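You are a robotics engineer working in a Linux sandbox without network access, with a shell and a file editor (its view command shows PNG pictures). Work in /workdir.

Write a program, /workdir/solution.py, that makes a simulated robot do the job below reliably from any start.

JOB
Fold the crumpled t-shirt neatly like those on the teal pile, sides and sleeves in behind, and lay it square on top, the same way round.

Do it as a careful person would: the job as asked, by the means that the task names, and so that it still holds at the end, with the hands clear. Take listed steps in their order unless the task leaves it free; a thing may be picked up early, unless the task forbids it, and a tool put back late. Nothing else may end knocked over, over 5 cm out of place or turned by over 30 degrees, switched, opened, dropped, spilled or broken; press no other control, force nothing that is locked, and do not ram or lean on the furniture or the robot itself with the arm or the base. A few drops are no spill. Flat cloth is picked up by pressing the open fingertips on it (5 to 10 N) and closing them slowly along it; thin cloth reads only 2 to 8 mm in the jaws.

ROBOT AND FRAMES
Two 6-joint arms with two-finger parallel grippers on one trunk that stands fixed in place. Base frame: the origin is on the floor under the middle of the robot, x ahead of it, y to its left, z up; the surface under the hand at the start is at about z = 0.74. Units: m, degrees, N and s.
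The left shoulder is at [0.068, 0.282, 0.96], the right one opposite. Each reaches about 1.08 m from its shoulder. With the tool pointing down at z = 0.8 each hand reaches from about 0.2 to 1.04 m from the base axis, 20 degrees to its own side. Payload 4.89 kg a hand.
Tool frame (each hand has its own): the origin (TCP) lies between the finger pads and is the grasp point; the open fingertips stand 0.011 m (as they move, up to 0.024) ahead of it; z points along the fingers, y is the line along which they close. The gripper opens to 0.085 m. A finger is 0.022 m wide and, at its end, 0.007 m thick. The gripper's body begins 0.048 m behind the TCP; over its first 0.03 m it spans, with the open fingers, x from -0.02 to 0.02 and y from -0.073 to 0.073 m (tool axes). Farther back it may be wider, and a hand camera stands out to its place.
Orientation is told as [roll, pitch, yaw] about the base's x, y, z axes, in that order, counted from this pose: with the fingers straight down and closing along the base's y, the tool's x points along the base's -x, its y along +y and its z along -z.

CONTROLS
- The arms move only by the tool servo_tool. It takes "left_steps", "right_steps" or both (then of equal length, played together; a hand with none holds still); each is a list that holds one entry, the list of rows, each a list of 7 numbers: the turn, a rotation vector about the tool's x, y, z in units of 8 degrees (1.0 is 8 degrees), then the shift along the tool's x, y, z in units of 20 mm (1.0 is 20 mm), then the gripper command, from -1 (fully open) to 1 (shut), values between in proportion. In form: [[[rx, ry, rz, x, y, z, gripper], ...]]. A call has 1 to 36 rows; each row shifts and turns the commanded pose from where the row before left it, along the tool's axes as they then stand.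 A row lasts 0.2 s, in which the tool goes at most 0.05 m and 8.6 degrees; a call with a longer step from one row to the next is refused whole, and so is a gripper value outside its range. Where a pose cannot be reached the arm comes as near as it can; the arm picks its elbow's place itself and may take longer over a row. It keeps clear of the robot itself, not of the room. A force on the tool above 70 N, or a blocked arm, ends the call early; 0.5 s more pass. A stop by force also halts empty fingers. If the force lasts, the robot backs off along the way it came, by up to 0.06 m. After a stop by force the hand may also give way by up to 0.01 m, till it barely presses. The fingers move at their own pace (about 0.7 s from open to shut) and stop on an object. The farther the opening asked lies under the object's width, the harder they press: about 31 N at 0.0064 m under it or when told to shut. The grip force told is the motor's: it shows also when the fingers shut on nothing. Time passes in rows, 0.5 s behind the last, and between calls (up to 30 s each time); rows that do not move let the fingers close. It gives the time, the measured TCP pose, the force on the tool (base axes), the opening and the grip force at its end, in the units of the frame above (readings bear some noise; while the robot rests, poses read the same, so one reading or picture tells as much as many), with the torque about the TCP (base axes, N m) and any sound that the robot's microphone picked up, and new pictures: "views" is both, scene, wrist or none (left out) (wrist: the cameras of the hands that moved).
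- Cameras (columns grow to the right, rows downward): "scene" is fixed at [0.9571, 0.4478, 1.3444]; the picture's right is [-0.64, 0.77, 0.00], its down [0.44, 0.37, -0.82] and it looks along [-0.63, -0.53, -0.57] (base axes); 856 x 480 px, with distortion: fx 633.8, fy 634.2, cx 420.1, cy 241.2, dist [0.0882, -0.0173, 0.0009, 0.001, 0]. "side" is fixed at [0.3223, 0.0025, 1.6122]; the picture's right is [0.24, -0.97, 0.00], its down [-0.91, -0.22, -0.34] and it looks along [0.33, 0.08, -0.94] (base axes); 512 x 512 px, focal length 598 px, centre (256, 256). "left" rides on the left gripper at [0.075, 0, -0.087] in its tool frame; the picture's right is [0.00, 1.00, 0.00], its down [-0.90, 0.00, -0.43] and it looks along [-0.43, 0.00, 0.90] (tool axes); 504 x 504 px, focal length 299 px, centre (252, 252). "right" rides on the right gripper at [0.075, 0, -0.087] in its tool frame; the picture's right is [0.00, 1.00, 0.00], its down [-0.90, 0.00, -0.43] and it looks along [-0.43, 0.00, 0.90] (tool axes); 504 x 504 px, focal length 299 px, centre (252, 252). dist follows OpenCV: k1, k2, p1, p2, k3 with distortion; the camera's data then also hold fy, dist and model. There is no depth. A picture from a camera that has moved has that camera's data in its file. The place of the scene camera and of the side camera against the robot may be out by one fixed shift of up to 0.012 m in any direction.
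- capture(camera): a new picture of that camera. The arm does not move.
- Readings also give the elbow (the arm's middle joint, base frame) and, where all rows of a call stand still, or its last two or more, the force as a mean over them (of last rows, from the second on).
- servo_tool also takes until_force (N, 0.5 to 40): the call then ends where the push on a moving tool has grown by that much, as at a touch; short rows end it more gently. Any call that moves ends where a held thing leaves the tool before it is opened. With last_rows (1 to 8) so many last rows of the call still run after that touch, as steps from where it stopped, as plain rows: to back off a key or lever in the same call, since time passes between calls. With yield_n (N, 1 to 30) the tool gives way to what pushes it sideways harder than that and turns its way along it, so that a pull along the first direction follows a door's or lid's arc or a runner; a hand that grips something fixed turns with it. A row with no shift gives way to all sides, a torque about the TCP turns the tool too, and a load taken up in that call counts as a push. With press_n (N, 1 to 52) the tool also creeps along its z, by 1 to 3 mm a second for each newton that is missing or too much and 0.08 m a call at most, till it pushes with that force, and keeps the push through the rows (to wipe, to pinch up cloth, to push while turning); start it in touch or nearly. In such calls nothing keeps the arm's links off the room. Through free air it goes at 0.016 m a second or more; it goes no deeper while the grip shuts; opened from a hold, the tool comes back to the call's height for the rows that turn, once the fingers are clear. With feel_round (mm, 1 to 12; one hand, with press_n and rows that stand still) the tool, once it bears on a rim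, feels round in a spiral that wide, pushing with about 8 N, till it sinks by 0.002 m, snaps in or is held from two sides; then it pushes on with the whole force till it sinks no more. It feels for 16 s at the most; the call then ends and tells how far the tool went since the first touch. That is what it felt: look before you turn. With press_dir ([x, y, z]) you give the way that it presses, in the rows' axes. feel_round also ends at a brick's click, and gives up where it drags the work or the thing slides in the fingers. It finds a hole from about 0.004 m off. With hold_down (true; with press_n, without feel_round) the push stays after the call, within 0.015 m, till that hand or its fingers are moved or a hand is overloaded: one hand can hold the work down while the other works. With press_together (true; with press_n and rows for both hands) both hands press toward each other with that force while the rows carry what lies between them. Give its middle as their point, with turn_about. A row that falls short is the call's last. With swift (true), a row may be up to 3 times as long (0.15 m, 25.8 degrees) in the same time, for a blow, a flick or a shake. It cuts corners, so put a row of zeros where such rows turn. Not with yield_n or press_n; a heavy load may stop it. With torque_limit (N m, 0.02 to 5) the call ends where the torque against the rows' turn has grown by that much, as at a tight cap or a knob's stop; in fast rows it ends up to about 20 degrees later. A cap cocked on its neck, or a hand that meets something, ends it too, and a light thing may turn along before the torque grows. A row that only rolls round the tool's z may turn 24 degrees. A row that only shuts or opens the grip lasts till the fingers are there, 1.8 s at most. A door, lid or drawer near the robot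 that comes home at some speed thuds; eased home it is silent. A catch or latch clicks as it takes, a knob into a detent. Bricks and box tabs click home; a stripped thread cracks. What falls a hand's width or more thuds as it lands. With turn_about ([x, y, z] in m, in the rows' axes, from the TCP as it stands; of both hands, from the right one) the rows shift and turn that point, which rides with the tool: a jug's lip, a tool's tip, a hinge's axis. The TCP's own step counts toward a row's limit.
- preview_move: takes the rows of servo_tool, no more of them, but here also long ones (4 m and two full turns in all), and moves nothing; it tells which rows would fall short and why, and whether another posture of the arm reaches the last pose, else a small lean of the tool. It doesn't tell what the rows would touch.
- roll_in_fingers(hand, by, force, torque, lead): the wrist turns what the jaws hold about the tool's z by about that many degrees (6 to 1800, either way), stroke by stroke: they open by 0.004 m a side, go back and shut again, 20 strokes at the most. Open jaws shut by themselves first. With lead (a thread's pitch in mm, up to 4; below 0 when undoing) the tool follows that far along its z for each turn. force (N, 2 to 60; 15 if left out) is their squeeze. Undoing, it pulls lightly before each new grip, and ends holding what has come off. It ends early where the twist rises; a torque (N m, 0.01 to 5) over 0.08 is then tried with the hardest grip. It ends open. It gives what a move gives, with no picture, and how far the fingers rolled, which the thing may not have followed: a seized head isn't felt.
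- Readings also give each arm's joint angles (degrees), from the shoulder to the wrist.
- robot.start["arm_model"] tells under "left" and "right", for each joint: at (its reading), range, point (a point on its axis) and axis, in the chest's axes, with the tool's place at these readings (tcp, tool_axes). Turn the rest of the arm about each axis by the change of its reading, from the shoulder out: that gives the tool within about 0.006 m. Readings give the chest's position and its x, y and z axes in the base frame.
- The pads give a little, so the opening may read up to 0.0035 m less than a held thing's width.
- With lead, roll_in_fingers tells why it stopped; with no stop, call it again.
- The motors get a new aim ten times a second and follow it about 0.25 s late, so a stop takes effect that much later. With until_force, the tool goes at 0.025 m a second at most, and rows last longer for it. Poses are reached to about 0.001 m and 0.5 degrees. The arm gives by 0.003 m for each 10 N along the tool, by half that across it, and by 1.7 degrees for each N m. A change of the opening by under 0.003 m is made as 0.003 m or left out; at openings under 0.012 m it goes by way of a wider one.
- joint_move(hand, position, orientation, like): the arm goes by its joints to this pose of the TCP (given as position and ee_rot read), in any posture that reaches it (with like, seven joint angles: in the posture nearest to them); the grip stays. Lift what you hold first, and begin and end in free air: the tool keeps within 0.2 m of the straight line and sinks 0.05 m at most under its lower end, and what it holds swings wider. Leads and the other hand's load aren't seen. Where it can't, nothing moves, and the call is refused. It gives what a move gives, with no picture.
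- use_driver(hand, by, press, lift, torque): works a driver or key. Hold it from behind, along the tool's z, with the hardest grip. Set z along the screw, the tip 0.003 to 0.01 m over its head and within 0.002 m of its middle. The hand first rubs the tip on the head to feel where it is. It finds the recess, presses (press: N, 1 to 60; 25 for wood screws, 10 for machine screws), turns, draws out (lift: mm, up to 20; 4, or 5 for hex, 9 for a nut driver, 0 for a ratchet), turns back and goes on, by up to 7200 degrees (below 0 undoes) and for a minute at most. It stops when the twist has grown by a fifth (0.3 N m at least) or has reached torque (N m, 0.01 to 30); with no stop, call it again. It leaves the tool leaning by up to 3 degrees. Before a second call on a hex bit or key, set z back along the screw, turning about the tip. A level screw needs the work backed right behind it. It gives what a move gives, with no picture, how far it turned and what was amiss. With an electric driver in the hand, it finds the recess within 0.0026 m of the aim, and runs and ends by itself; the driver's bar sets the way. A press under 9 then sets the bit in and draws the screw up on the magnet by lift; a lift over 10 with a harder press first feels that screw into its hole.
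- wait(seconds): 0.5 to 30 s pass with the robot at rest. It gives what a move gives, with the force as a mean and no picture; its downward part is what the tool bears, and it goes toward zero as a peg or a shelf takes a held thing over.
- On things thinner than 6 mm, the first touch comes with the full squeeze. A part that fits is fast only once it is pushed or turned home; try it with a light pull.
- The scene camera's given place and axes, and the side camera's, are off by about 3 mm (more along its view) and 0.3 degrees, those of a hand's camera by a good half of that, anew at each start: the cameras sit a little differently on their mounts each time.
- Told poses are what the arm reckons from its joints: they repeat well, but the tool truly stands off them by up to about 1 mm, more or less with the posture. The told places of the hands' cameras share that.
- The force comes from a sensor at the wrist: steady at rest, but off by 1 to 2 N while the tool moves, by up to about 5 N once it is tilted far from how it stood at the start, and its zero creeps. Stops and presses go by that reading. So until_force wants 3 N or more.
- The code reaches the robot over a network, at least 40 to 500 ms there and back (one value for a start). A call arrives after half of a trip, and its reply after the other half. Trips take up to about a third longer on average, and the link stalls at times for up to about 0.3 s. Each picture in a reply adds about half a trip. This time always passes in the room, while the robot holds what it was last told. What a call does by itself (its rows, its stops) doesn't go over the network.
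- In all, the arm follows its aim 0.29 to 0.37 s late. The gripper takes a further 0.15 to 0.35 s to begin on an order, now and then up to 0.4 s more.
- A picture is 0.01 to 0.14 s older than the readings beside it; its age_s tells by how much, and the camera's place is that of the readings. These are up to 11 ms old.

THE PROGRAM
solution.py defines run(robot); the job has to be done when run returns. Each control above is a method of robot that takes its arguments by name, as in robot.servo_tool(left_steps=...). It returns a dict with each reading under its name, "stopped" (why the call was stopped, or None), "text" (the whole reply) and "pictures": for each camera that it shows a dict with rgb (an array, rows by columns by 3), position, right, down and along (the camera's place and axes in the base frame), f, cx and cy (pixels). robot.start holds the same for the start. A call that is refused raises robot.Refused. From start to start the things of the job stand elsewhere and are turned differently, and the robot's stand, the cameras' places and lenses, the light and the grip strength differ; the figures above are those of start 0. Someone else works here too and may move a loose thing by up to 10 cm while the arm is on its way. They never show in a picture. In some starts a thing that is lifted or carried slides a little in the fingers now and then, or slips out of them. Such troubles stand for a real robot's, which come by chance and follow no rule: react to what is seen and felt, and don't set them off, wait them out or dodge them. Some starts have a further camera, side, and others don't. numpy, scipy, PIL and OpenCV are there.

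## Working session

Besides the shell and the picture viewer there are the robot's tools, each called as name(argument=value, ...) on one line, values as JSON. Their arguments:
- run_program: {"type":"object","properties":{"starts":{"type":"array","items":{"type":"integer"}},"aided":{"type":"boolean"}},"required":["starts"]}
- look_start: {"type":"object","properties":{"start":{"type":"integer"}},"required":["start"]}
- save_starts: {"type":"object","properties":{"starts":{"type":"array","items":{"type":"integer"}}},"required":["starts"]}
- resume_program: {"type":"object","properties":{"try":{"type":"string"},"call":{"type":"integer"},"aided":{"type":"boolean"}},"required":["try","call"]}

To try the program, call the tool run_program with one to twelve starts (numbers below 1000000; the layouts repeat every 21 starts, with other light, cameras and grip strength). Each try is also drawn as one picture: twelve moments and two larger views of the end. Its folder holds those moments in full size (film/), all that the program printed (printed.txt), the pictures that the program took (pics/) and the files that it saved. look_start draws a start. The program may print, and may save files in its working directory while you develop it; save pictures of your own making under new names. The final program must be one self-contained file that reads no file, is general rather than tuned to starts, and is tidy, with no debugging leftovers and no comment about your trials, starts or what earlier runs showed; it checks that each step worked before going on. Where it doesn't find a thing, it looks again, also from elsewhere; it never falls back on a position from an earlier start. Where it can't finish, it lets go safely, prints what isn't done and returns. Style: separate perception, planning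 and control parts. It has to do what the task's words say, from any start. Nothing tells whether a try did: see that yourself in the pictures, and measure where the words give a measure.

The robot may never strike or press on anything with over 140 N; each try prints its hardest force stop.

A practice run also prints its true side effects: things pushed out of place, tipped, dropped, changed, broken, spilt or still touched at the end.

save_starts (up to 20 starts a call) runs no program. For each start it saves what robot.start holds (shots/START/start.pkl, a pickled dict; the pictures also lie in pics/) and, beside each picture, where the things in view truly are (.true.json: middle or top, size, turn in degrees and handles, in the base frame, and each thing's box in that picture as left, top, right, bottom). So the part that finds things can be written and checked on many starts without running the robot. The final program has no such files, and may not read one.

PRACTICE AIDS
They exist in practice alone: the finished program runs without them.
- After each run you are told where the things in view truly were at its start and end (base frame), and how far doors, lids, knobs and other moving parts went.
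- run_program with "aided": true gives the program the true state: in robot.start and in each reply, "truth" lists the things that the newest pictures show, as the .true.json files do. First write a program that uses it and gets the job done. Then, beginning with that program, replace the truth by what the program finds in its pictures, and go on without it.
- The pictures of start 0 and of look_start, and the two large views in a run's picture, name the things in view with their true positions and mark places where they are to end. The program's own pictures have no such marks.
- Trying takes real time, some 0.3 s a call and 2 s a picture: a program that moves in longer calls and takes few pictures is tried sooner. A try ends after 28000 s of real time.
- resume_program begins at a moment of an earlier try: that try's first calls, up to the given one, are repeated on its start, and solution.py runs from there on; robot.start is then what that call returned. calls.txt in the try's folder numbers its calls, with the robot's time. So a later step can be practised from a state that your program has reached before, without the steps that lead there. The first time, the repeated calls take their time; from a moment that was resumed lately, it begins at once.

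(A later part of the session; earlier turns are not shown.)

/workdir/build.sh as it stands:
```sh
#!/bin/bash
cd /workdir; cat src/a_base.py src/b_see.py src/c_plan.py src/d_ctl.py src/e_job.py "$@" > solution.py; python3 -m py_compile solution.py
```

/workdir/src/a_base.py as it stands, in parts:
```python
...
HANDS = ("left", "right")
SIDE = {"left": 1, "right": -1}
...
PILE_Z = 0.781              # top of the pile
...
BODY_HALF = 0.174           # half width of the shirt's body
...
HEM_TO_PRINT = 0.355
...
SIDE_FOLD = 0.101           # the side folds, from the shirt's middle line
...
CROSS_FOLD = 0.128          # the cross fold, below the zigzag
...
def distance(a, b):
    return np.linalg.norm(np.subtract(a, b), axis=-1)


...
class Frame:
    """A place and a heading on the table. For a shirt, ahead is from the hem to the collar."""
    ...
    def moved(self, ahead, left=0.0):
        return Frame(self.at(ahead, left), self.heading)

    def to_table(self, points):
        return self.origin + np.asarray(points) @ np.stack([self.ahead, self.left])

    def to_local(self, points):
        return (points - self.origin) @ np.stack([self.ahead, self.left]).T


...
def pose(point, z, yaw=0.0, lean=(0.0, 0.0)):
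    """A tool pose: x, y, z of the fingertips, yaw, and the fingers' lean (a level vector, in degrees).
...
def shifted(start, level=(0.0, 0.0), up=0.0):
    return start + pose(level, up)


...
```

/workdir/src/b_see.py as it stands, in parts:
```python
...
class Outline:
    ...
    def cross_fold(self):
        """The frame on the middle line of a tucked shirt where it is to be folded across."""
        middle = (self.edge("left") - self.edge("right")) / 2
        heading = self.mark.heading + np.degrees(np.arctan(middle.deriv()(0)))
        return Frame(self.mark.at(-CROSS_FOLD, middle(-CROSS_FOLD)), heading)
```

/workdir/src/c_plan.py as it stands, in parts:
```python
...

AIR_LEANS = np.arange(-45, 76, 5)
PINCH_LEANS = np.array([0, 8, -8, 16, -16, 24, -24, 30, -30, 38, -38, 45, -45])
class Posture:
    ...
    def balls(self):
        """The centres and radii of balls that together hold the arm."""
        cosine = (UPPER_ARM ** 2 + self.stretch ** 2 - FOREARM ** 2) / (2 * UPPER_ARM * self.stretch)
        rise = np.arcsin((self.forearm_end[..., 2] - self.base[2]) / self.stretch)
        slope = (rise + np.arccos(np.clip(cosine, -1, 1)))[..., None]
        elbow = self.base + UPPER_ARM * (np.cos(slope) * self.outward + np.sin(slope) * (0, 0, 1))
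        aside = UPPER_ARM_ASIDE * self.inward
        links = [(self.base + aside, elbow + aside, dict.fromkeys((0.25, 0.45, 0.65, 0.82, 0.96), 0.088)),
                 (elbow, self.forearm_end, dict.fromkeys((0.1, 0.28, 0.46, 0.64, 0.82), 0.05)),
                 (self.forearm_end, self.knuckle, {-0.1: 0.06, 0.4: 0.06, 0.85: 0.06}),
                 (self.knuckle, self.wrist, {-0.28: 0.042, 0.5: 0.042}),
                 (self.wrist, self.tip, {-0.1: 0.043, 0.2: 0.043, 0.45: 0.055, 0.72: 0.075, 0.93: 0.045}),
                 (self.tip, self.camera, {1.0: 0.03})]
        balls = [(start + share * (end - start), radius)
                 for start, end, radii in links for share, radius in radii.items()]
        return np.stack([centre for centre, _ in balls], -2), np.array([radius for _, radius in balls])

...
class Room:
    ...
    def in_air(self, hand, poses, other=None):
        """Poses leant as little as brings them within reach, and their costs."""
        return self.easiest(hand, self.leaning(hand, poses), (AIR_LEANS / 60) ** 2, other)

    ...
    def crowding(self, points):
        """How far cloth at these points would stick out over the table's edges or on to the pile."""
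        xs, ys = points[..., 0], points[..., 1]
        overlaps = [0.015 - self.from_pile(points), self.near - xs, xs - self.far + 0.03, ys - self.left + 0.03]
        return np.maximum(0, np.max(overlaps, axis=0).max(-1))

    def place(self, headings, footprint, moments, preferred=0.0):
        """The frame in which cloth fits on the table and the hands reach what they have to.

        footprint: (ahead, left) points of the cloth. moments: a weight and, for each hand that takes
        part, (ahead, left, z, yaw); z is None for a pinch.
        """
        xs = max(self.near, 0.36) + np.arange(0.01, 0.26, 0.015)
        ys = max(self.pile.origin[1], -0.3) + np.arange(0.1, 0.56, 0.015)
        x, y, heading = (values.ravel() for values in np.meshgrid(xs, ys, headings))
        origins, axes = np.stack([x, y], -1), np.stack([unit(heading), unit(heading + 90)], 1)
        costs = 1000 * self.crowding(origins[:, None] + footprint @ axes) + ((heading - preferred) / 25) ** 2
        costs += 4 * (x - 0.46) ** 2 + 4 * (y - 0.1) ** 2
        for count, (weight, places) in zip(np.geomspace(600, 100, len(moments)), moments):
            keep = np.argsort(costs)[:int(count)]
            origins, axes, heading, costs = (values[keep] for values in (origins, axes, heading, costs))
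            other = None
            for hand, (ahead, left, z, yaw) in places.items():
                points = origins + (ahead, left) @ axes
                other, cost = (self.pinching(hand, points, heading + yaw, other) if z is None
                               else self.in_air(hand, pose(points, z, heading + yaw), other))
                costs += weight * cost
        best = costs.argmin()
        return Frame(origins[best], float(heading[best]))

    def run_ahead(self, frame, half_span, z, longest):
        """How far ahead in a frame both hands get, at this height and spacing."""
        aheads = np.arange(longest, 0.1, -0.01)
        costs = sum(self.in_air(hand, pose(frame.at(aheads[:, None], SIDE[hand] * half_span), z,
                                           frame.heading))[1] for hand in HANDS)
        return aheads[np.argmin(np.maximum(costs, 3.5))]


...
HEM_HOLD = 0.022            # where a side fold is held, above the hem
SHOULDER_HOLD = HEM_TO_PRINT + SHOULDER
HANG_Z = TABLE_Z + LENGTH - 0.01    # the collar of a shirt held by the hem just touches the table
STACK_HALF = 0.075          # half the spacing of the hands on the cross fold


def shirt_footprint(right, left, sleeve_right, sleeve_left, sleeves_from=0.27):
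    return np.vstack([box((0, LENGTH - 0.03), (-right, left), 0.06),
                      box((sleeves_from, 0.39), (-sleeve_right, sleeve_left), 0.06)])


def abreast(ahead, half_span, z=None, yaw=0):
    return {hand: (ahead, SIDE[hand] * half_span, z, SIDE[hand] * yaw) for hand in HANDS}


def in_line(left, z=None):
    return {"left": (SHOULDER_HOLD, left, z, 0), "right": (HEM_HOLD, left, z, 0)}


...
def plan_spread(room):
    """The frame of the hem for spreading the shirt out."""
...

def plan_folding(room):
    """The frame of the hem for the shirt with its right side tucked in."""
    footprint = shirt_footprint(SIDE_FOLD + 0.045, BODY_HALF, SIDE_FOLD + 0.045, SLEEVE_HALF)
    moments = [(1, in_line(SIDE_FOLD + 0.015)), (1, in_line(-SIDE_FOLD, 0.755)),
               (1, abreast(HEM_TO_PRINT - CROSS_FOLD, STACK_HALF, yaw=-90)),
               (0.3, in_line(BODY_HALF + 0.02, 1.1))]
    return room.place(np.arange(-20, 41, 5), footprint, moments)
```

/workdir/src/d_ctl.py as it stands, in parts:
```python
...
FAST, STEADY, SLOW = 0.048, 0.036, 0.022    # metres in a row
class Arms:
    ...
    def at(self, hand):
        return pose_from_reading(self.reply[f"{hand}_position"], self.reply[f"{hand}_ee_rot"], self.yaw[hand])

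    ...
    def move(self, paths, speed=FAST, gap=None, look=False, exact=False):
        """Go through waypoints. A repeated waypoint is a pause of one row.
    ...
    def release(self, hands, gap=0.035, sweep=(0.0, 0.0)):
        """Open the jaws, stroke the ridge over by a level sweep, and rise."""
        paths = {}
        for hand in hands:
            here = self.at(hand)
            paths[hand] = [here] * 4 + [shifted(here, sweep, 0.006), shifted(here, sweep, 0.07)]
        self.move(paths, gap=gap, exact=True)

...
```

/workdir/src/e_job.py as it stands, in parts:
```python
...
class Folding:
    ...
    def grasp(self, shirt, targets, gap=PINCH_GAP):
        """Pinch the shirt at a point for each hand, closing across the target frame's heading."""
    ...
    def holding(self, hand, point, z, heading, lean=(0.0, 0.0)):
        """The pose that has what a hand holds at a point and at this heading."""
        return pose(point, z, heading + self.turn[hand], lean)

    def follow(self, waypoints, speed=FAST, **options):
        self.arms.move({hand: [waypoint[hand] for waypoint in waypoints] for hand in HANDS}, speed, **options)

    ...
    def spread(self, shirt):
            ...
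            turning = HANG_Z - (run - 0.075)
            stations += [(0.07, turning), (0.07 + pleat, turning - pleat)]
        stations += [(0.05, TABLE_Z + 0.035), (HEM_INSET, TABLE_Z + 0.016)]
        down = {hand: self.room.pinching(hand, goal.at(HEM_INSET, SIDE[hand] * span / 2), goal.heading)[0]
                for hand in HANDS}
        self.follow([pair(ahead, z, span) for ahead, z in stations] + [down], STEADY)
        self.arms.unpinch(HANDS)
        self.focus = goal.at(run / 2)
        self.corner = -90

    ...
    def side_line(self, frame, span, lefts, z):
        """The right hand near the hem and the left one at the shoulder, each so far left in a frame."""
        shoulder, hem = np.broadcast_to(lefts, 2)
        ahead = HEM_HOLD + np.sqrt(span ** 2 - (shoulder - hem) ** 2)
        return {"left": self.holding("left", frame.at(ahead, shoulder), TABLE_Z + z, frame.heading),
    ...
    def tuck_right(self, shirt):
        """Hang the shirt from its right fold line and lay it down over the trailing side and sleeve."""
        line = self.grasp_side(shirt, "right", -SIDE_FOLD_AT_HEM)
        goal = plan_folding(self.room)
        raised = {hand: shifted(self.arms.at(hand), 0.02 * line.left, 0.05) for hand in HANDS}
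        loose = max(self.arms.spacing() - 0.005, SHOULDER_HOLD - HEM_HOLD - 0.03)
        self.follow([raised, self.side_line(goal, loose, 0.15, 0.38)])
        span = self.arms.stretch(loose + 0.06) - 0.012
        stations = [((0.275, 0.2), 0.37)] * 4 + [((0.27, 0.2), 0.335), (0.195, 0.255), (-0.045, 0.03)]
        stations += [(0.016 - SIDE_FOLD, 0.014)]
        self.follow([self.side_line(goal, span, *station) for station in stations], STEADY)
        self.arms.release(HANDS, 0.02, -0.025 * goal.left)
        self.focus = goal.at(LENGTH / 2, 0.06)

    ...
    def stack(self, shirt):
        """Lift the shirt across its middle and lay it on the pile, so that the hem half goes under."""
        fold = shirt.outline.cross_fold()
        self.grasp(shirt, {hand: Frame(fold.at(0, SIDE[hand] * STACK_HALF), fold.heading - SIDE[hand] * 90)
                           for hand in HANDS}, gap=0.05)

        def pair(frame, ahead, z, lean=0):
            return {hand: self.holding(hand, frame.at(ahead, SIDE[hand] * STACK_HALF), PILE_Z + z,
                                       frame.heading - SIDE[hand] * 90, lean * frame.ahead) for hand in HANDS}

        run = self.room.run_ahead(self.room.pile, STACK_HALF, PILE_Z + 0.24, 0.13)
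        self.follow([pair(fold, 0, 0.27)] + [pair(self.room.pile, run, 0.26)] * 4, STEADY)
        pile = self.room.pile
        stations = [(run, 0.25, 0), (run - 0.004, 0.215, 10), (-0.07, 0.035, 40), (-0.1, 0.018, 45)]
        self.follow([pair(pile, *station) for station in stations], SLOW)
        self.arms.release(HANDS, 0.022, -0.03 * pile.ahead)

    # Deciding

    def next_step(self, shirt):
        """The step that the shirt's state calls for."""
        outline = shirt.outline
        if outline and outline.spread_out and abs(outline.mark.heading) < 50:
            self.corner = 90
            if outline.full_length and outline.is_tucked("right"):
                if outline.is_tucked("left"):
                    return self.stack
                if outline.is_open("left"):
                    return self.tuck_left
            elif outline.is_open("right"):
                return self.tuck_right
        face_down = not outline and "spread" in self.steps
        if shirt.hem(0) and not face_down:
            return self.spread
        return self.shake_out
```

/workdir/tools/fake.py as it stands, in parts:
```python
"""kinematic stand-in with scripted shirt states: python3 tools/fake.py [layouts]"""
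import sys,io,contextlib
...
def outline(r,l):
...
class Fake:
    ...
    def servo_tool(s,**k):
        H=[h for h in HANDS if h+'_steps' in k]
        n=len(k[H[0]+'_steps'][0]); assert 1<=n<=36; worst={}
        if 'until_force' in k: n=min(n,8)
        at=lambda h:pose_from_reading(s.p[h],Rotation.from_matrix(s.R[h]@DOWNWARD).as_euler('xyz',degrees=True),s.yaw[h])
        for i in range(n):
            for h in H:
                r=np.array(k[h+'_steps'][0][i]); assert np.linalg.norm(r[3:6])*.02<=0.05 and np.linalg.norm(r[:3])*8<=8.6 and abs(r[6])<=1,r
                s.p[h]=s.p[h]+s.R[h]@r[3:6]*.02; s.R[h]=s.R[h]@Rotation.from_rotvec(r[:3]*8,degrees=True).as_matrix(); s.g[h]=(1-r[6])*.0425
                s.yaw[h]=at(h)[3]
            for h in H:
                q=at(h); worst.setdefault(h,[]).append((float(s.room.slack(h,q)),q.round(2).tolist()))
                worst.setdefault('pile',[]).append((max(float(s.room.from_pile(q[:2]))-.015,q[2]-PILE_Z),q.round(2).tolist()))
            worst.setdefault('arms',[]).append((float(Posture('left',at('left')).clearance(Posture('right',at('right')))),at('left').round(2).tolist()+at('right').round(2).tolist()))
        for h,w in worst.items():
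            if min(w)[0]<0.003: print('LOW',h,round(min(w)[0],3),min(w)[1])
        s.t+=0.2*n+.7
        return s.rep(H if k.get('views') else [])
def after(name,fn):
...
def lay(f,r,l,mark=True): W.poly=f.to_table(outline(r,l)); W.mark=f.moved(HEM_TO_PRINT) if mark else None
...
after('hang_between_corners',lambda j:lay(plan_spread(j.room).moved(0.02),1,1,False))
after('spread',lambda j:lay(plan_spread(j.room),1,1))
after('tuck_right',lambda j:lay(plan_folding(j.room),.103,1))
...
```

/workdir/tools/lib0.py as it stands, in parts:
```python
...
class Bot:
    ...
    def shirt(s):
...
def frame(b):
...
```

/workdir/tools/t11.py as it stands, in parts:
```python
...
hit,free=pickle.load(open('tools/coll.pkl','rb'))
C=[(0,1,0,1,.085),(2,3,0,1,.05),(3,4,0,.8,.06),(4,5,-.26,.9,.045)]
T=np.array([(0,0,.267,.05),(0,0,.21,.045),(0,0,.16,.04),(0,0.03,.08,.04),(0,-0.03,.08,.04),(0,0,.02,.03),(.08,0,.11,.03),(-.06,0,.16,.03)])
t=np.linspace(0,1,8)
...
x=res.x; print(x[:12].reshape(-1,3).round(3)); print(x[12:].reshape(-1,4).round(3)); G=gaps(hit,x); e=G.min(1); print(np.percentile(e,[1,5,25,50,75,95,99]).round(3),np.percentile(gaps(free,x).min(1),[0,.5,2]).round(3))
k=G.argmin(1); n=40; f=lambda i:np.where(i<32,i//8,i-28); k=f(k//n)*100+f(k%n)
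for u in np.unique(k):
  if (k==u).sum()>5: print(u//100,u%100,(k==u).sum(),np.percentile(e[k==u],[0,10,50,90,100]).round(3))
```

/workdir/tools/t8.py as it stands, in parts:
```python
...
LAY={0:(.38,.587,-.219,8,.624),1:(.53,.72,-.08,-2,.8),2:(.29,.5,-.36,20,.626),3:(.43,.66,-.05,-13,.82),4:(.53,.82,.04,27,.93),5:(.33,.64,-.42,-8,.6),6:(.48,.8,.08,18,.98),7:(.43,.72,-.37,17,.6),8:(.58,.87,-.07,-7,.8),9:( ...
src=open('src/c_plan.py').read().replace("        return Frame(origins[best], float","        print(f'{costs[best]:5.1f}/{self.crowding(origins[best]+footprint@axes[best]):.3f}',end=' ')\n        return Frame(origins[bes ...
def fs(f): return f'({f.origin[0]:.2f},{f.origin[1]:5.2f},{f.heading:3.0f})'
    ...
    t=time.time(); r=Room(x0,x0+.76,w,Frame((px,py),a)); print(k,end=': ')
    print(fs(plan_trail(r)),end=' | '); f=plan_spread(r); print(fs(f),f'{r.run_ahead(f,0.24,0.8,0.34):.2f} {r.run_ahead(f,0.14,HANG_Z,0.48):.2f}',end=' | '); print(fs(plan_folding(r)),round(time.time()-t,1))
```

```bash
cd /workdir; python3 - <<'EOF'
s=open('tools/t11.py').read()
s=s.replace("C=[(0,1,0,1,.085),","C=[(0,1,0,.9,.055),(1,2,-.3,1,.06),").replace("x[:12]","x[:15]").replace("x[12:]","x[15:]").replace("n=40; f=lambda i:np.where(i<32,i//8,i-28)","n=48; f=lambda i:np.where(i<40,i//8,i-35)").replace("(0,0,.16,.04),","(0,0,.15,.04),").replace("if (k==u).sum()>5","if (k==u).sum()>5 and u<200")
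exec(s)
EOF
```

```text
1748
[[ 0.098  0.651  0.05 ]
 [-0.296  0.909  0.067]
 [-0.32   1.068  0.047]
 [-0.126  0.841  0.06 ]
 [-0.291  1.039  0.04 ]]
[[-0.     0.001  0.302  0.04 ]
 [-0.002  0.001  0.215  0.04 ]
 [-0.079 -0.023  0.363 -0.028]
 [-0.006  0.068  0.099  0.013]
 [-0.    -0.063  0.061  0.017]
 [-0.005  0.051  0.024  0.012]
 [ 0.093 -0.007  0.118  0.007]
 [-0.052  0.001  0.134  0.012]]
[-0.015 -0.009 -0.003 -0.     0.004  0.013  0.021] [-0.016 -0.009 -0.004]
0 5 7 [-0.005 -0.005 -0.002  0.014  0.015]
1 3 10 [-0.014 -0.01   0.003  0.016  0.018]
1 4 18 [-0.017 -0.012 -0.006  0.005  0.023]
1 5 31 [-0.014 -0.01  -0.     0.016  0.027]
1 6 16 [-0.016 -0.011 -0.     0.012  0.014]
1 8 17 [-0.016 -0.006  0.005  0.011  0.013]
1 10 9 [-0.011 -0.01   0.006  0.012  0.013]
1 11 6 [-0.009 -0.006  0.002  0.008  0.014]
```

```bash
cd /workdir; python3 - <<'EOF'
p='src/c_plan.py'; s=open(p).read()
s=s.replace("""        links = [(self.base + aside, elbow + aside, dict.fromkeys((0.25, 0.45, 0.65, 0.82, 0.96), 0.088)),
                 (elbow, self.forearm_end, dict.fromkeys((0.1, 0.28, 0.46, 0.64, 0.82), 0.05)),""",
"""        links = [(self.base + aside, elbow + aside, dict.fromkeys((0.3, 0.48, 0.66, 0.84), 0.055)),
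                 (elbow + aside, elbow, dict.fromkeys((-0.3, 0.3, 0.9), 0.069)),
                 (elbow, self.forearm_end, dict.fromkeys((0.25, 0.45, 0.65, 0.85), 0.05)),""")
s=s.replace("np.arange(0.01, 0.26, 0.015)","np.arange(0.01, 0.34, 0.015)")
s=s.replace("""        costs = 1000 * self.crowding(origins[:, None] + footprint @ axes) + ((heading - preferred) / 25) ** 2
        costs += 4 * (x - 0.46) ** 2 + 4 * (y - 0.1) ** 2
""","""        cloth = origins[:, None] + footprint @ axes
        costs = 1000 * self.crowding(cloth) + ((heading - preferred) / 25) ** 2
        costs += 8 * distance(cloth.mean(1), HANDY) ** 2
""")
s=s.replace("AIR_LEANS = np","HANDY = (0.64, 0.08)            # where both hands work most easily\nAIR_LEANS = np")
a=s.index("STACK_HALF = "); b=s.index("def shirt_footprint")
s=s[:a]+"\n\n"+s[b:]
s=s.replace('''def abreast(ahead, half_span, z=None, yaw=0):
    return {hand: (ahead, SIDE[hand] * half_span, z, SIDE[hand] * yaw) for hand in HANDS}


def in_line(left, z=None):
    return {"left": (SHOULDER_HOLD, left, z, 0), "right": (HEM_HOLD, left, z, 0)}
''','''def abreast(ahead, half_span, z=None):
    return {hand: (ahead, SIDE[hand] * half_span, z, 0) for hand in HANDS}


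def in_line(left, z=None):
    return {"left": (SHOULDER_HOLD, left, z, 0), "right": (HEM_HOLD, left, z, 0)}
''')
a=s.index("def plan_folding")
s=s[:a]+'''def plan_folding(room):
    """The frame of the hem for the shirt with its right side tucked in.

    The collar points to the left, so that the hands work side by side.
    """
    footprint = shirt_footprint(SIDE_FOLD + 0.02, BODY_HALF, SIDE_FOLD + 0.02, BODY_HALF + 0.03) - (0.015, 0)
    moments = [(1, in_line(-SIDE_FOLD - 0.025, 0.76)), (1, in_line(SIDE_FOLD + 0.025)),
               (1, {stacking_hand(room): (HEM_TO_PRINT - CROSS_FOLD, 0, None, -90)}),
               (0.5, in_line(BODY_HALF + 0.07, 1.1)), (0.5, in_line(-0.07, 0.91))]
    return room.place(np.arange(30, 101, 10), footprint, moments, preferred=70)


def stacking_hand(room):
    """The hand that more easily lays the shirt on the pile."""
    pile = room.pile
    path = np.array([pose(pile.at(ahead), PILE_Z + z, pile.heading - 90, lean * pile.ahead)
                     for ahead, z, lean in ((0.14, 0.26, 0), (-0.13, 0.02, 45))])
    return min(HANDS, key=lambda hand: room.in_air(hand, path)[1].sum() + (hand == "right"))


'''
open(p,'w').write(s)
p='src/d_ctl.py'; s=open(p).read()
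s=s.replace("""shifted(here, sweep, 0.07)]
        self.move(paths, gap=gap, exact=True)""","""shifted(here, sweep, 0.07)]
        self.move(paths, gap=gap)"""); open(p,'w').write(s)
p='src/e_job.py'; s=open(p).read()
s=s.replace("""        self.follow([raised, self.side_line(goal, loose, 0.15, 0.38)])
""","""        hung = goal.moved(0, 0.15)
        midway = Frame((line.origin + hung.origin) / 2, (line.heading + hung.heading) / 2)
        self.follow([raised, self.side_line(midway, loose, 0, 0.2), self.side_line(hung, loose, 0, 0.38)])
""")
a=s.index("        fold = shirt.outline.cross_fold()"); b=s.index("    # Deciding")
s=s[:a]+'''        fold, pile, hand = shirt.outline.cross_fold(), self.room.pile, stacking_hand(self.room)
        self.grasp(shirt, {hand: Frame(fold.origin, fold.heading - 90)}, gap=0.05)

        def over(frame, ahead, z, lean=0):
            return self.holding(hand, frame.at(ahead), PILE_Z + z, frame.heading - 90, lean * frame.ahead)

        self.arms.move({hand: [over(fold, 0, 0.27)] + [over(pile, 0.135, 0.27)] * 5}, STEADY)
        stations = [(0.135, 0.255, 0), (0.131, 0.221, 10), (-0.07, 0.035, 40), (-0.1, 0.018, 45)]
        self.arms.move({hand: [over(pile, *station) for station in stations]}, SLOW)
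        self.arms.release([hand], 0.022, -0.03 * pile.ahead)

'''+s[b:]
s=s.replace("""abs(outline.mark.heading) < 50:
            self.corner = 90""","""-30 < outline.mark.heading < 130:
            self.corner = outline.mark.heading + 55""").replace("self.corner = -90","self.corner = goal.heading - 55")
open(p,'w').write(s)
p='tools/fake.py'; s=open(p).read()
s=s.replace("after('spread',lambda j:lay(plan_spread(j.room),1,1))","""def spr(j):
    f=plan_spread(j.room); cut=0.487-j.room.run_ahead(f,.15,HANG_Z+.02,.487); lay(f.moved(-cut),1,1); L=f.to_local(W.poly); L[:,0]=np.maximum(L[:,0],0); W.poly=f.to_table(L)
after('spread',spr)""")
s=s.replace("if min(w)[0]<0.003","if min(w)[0]<0.0")
open(p,'w').write(s)
EOF
sed -i 's/print(fs(plan_folding(r)),/print(fs(plan_folding(r)),stacking_hand(r),/' tools/t8.py
./build.sh src/z_dev.py tools/r1.py; python3 tools/t14.py; python3 tools/t8.py; time python3 tools/fake.py 2>&1 | cut -c1-200
```

```text
[-0.114 -0.077 -0.031 -0.013 -0.003  0.006  0.017  0.068]
0:   0.1/0.000 (0.48, 0.02, 40) |   0.1/0.000 (0.39, 0.17,  0) 0.34 0.48 |   0.1/0.000 (0.60,-0.04, 70) left 2.2
1:   0.8/0.000 (0.63, 0.17, 40) |   1.9/0.000 (0.54, 0.29,  0) 0.34 0.42 |   0.7/0.000 (0.72, 0.09, 70) left 1.9
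2:   0.0/0.000 (0.43,-0.05, 40) |   0.0/0.000 (0.40, 0.09,  0) 0.34 0.48 |   0.0/0.000 (0.58,-0.15, 70) left 2.0
3:   0.6/0.000 (0.55, 0.20, 40) |   0.7/0.000 (0.44, 0.34,  0) 0.34 0.48 |   0.6/0.000 (0.65, 0.11, 70) left 1.8
4:   1.2/0.000 (0.63, 0.23, 40) |   8.9/0.000 (0.54, 0.46,  0) 0.34 0.30 |   1.6/0.000 (0.71, 0.21, 80) left 1.8
5:   0.0/0.000 (0.43,-0.05, 40) |   0.0/0.000 (0.40, 0.09,  0) 0.34 0.48 |   0.0/0.000 (0.58,-0.15, 70) right 1.9
6:   1.2/0.000 (0.56, 0.27, 30) |   4.4/0.000 (0.49, 0.48,  0) 0.34 0.32 |   1.5/0.000 (0.66, 0.26, 70) left 1.8
7:   0.1/0.000 (0.53,-0.06, 40) |   0.0/0.000 (0.44, 0.07,  0) 0.34 0.48 |   0.0/0.000 (0.60,-0.15, 70) right 2.1
8:   1.3/0.000 (0.68, 0.18, 50) |   3.7/0.000 (0.59, 0.32,  0) 0.34 0.36 |   0.9/0.000 (0.76, 0.09, 80) left 2.0
9:   0.1/0.000 (0.39, 0.01, 40) |   0.0/0.000 (0.40, 0.12,  0) 0.34 0.48 |   0.1/0.000 (0.62,-0.08, 70) left 2.0
10:   0.4/0.000 (0.54, 0.15, 40) |   0.5/0.000 (0.45, 0.30,  0) 0.34 0.48 |   0.5/0.000 (0.61, 0.10, 70) left 2.1
11:   0.0/0.000 (0.43,-0.05, 40) |   0.0/0.000 (0.37, 0.09,  0) 0.34 0.48 |   0.0/0.000 (0.58,-0.15, 70) left 2.7
12:   0.4/0.000 (0.58, 0.11, 40) |   1.8/0.000 (0.49, 0.36,  0) 0.34 0.43 |   0.6/0.000 (0.66, 0.11, 70) left 2.4
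13:   0.9/0.000 (0.55, 0.26, 40) |   1.2/0.000 (0.47, 0.43,-10) 0.34 0.48 |   0.9/0.000 (0.64, 0.17, 70) left 2.0
14:   0.6/0.000 (0.64, 0.10, 40) |   1.2/0.000 (0.55, 0.22,  0) 0.34 0.45 |   0.5/0.000 (0.72, 0.04, 70) left 2.0
15:   0.0/0.000 (0.45,-0.05, 40) |   0.0/0.000 (0.40, 0.07,  0) 0.34 0.48 |   0.0/0.000 (0.59,-0.15, 70) left 2.0
16:   0.6/0.000 (0.59, 0.17, 40) |   1.0/0.000 (0.50, 0.29,  0) 0.34 0.46 |   0.6/0.000 (0.67, 0.09, 70) left 1.9
17:   1.8/0.000 (0.63, 0.30, 40) |   7.0/0.000 (0.57, 0.43, -5) 0.34 0.32 |   1.5/0.000 (0.71, 0.22, 70) left 2.0
18:   0.0/0.000 (0.45,-0.06, 40) |   0.0/0.000 (0.40, 0.09,  0) 0.34 0.48 |   0.0/0.000 (0.58,-0.15, 70) left 2.1
19:   0.0/0.000 (0.48,-0.05, 40) |   0.0/0.000 (0.39, 0.07,  0) 0.34 0.48 |   0.0/0.000 (0.58,-0.15, 70) left 2.2
== layout 0 t 140
LOW left -0.001 [0.5, 0.44, 1.11, 69.98, 39.99, 2.18] @ new/tuck_right
== layout 1 t 139
== layout 2 t 140
== layout 3 t 141
== layout 4 t 204
== layout 5 t 142
== layout 6 t 204
== layout 7 t 141
== layout 8 t 140
== layout 9 t 139
== layout 10 t 141
== layout 11 t 139
== layout 12 t 140
== layout 13 t 143
== layout 14 t 141
== layout 15 t 141
== layout 16 t 142
== layout 17 t 205
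== layout 18 t 141
== layout 19 t 140
real	4m7.082s
user	3m22.455s
sys	0m50.581s
```

```bash
cd /workdir; python3 tools/fake.py -v 17 | cut -c1-170 | sed -n 8,24p
```

```text
[4] shake_out/grasp_corner/grasp/pinch t=9.6 real=1 l [0.73, 0.495, 0.768] [0, 0, 95] F0 g40.0 | r [0.48, -0.36, 1.125] [0, 0, 0] F0 g40.0 
[5] shake_out/grasp_corner/grasp/pinch/press t=11.5 real=1 l [0.73, 0.495, 0.768] [0, 0, 95] F0 g3.0 | r [0.48, -0.36, 1.125] [0, 0, 0] F0 g40.0 
[6] shake_out/new/trail t=19.4 real=2 l [0.989, 0.607, 0.854] [-7, -13, 41] F0 g3.0 | r [0.48, -0.36, 1.125] [0, 0, 0] F0 g40.0 
[7] shake_out/new/trail t=20.5 real=2 l [1.018, 0.632, 0.793] [-10, -18, 42] F0 g3.0 | r [0.48, -0.36, 1.125] [0, 0, 0] F0 g40.0 
[8] shake_out/glance t=23.6 real=3 l [1.018, 0.632, 0.793] [-10, -18, 42] F0 g3.0 | r [0.644, 0.042, 1.304] [19, -4, -1] F0 g85.0 
[9] shake_out/grasp_corner/grasp t=26.9 real=3 l [1.018, 0.632, 0.793] [-10, -18, 42] F0 g3.0 | r [0.731, 0.271, 0.869] [-2, -21, 70] F0 g40.0 
[10] shake_out/grasp_corner/grasp/pinch t=28.2 real=3 l [1.018, 0.632, 0.793] [-10, -18, 42] F0 g3.0 | r [0.732, 0.273, 0.77] [0, -16, 69] F0 g40.0 
[11] shake_out/grasp_corner/grasp/pinch/press t=30.1 real=3 l [1.018, 0.632, 0.793] [-10, -18, 42] F0 g3.0 | r [0.732, 0.273, 0.77] [0, -16, 69] F0 g3.0 
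[12] shake_out/new/hang_between_corners t=34.4 real=4 l [0.62, 0.676, 1.245] [0, 0, 80] F0 g3.0 | r [0.541, 0.246, 1.244] [-9, -18, 82] F0 g3.0 
[13] shake_out/new/hang_between_corners/stretch t=36.7 real=4 l [0.62, 0.676, 1.245] [0, 0, 80] F0 g3.0 | r [0.534, 0.206, 1.244] [-9, -18, 82] F0 g3.0 
[14] shake_out/new/hang_between_corners t=42.0 real=4 l [0.956, 0.631, 0.795] [-5, -2, 80] F0 g3.0 | r [0.869, 0.174, 0.792] [-18, -18, 83] F0 g3.0 
[15] shake_out/release t=44.1 real=5 l [0.956, 0.631, 0.795] [-5, -2, 80] F0 g3.0 | r [0.868, 0.173, 0.862] [-22, -21, 84] F0 g35.0 
[16] shake_out/glance t=47.4 real=5 l [0.956, 0.631, 0.795] [-5, -2, 80] F0 g3.0 | r [0.649, 0.041, 1.303] [22, -4, -1] F0 g85.0 
[17] shake_out/release t=49.5 real=5 l [0.956, 0.631, 0.865] [-5, -2, 80] F0 g35.0 | r [0.649, 0.041, 1.303] [22, -4, -1] F0 g85.0 
[18] look t=52.8 real=5 l [0.711, 0.437, 1.305] [0, 1, 0] F0 g85.0 | r [0.67, 0.05, 1.175] [0, -1, 0] F0 g85.0 
[19] look t=54.1 real=6 l [0.669, 0.398, 1.365] [0, -7, 0] F0 g85.0 | r [0.67, 0.05, 1.175] [0, -1, 0] F0 g85.0 
SHIRT area 0.166 whole True mark None hem ([0.605, 0.46], -9.7) corners [[0.576, 0.29], [0.634, 0.63]] pile ([0.701, 0.05], -3.0)
```

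```bash
cd /workdir && ls && wc -l src/*.py && cat build.sh && cat src/a_base.py
```

```text
__pycache__
build.sh
layouts.pkl
pics
runs
shots
solution.py
src
src_v1
start0
tools
view
  129 src/a_base.py
  237 src/b_see.py
  251 src/c_plan.py
  154 src/d_ctl.py
  256 src/e_job.py
   23 src/z_dev.py
 1050 total
#!/bin/bash
cd /workdir; cat src/a_base.py src/b_see.py src/c_plan.py src/d_ctl.py src/e_job.py "$@" > solution.py; python3 -m py_compile solution.py
"""Unfold a crumpled t-shirt, fold it like those on the pile and lay it on top.

The shirt is shaken out by hanging it from its corners and laid face up. Its sides are tucked in
behind; it is then lifted across its middle and laid on the pile, so that the hem half goes under.
Before every step the hand cameras look at the shirt, and its state decides which step comes next.
Units are metres and degrees; headings are counted from the base's x towards its y.
"""
from contextlib import suppress

import cv2
import numpy as np
from scipy.spatial.transform import Rotation

HANDS = ("left", "right")
SIDE = {"left": 1, "right": -1}
OTHER = {"left": "right", "right": "left"}
FINGERTIP = 0.025           # ahead of the TCP, with the jaws nearly shut

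TABLE_Z = 0.74
PILE_Z = 0.781              # top of the pile
PILE_HALF = (0.122, 0.108)  # half length and half width of a folded shirt
PILE_PRINT = (-0.007, 0.004)  # the middle of the zigzag, from the middle of a folded shirt

BODY_HALF = 0.174           # half width of the shirt's body
SLEEVE_HALF = 0.255         # half span of its sleeves
HEM_TO_PRINT = 0.355
PRINT_TO_COLLAR = 0.112
LENGTH = HEM_TO_PRINT + PRINT_TO_COLLAR
SIDE_FOLD = 0.101           # the side folds, from the shirt's middle line
SIDE_FOLD_AT_HEM = 0.095    # a little less, so that the half that goes under stays hidden
CROSS_FOLD = 0.128          # the cross fold, below the zigzag
SHOULDER = 0.05             # where a side fold is held, above the zigzag

ZIGZAG = [(0, 0.066), (0, 0.036), (-0.018, 0.03), (0.018, 0.0185), (-0.018, 0.007),
          (0.018, -0.004), (-0.018, -0.015), (0.018, -0.026), (0, -0.033), (0, -0.066)]
LETTERING = [(-0.036, 0.067), (-0.036, -0.067), (-0.049, -0.067), (-0.049, 0.067)]


class StepFailed(Exception):
    """A step did not go as planned; the shirt has to be looked at again."""


# ------------------------------------------------------------------------------------------------
# Geometry
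# ------------------------------------------------------------------------------------------------

def unit(heading):
    angle = np.radians(heading)
    return np.stack([np.cos(angle), np.sin(angle)], -1)


def heading_of(vector):
    return np.degrees(np.arctan2(vector[..., 1], vector[..., 0]))


def wrapped(angle, period=360):
    return (angle + period / 2) % period - period / 2


def distance(a, b):
    return np.linalg.norm(np.subtract(a, b), axis=-1)


def box(ahead, left, spacing):
    """A grid of (ahead, left) points that fills a rectangle."""
    steps = [np.linspace(low, high, int(abs(high - low) / spacing) + 2) for low, high in (ahead, left)]
    return np.stack(np.meshgrid(*steps), -1).reshape(-1, 2)


class Frame:
    """A place and a heading on the table. For a shirt, ahead is from the hem to the collar."""

    def __init__(self, origin, heading):
        self.origin = np.asarray(origin, float)
        self.heading = heading
        self.ahead = unit(heading)
        self.left = unit(heading + 90)

    def at(self, ahead, left=0.0):
        return self.origin + ahead * self.ahead + left * self.left

    def moved(self, ahead, left=0.0):
        return Frame(self.at(ahead, left), self.heading)

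    def to_table(self, points):
        return self.origin + np.asarray(points) @ np.stack([self.ahead, self.left])

    def to_local(self, points):
        return (points - self.origin) @ np.stack([self.ahead, self.left]).T


def across(right, left):
    """The frame midway between a right and a left point."""
    return Frame((right + left) / 2, heading_of(left - right) - 90)


def pose(point, z, yaw=0.0, lean=(0.0, 0.0)):
    """A tool pose: x, y, z of the fingertips, yaw, and the fingers' lean (a level vector, in degrees).

    The fingers close across the yaw; the camera is on the side that the yaw points away from.
    """
    point, lean = np.asarray(point, float), np.asarray(lean, float)
    parts = point[..., 0], point[..., 1], z, yaw, lean[..., 0], lean[..., 1]
    return np.stack(np.broadcast_arrays(*parts), -1)


def shifted(start, level=(0.0, 0.0), up=0.0):
    return start + pose(level, up)


DOWNWARD = np.diag([-1.0, 1.0, -1.0])


def tool_axes(poses):
    flat = np.reshape(poses, (-1, 6))
    lean = Rotation.from_rotvec(flat[:, [5, 4, 3]] * [1, -1, 0], degrees=True)
    yaw = Rotation.from_rotvec(flat[:, [5, 4, 3]] * [0, 0, 1], degrees=True)
    return ((lean * yaw).as_matrix() @ DOWNWARD).reshape(*np.shape(poses)[:-1], 3, 3)


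def pose_from_reading(position, roll_pitch_yaw, near_yaw):
    axes = Rotation.from_euler("xyz", roll_pitch_yaw, degrees=True).as_matrix() @ DOWNWARD
    lean = unit(heading_of(axes[:2, 2])) * np.degrees(np.arccos(np.clip(-axes[2, 2], -1, 1)))
    upright = DOWNWARD @ tool_axes(pose((0, 0), 0, 0, lean)).T @ axes
    yaw = heading_of(-upright[:2, 0])
    tip = position + FINGERTIP * axes[:, 2]
    return pose(tip[:2], tip[2], near_yaw + wrapped(yaw - near_yaw), lean)
```

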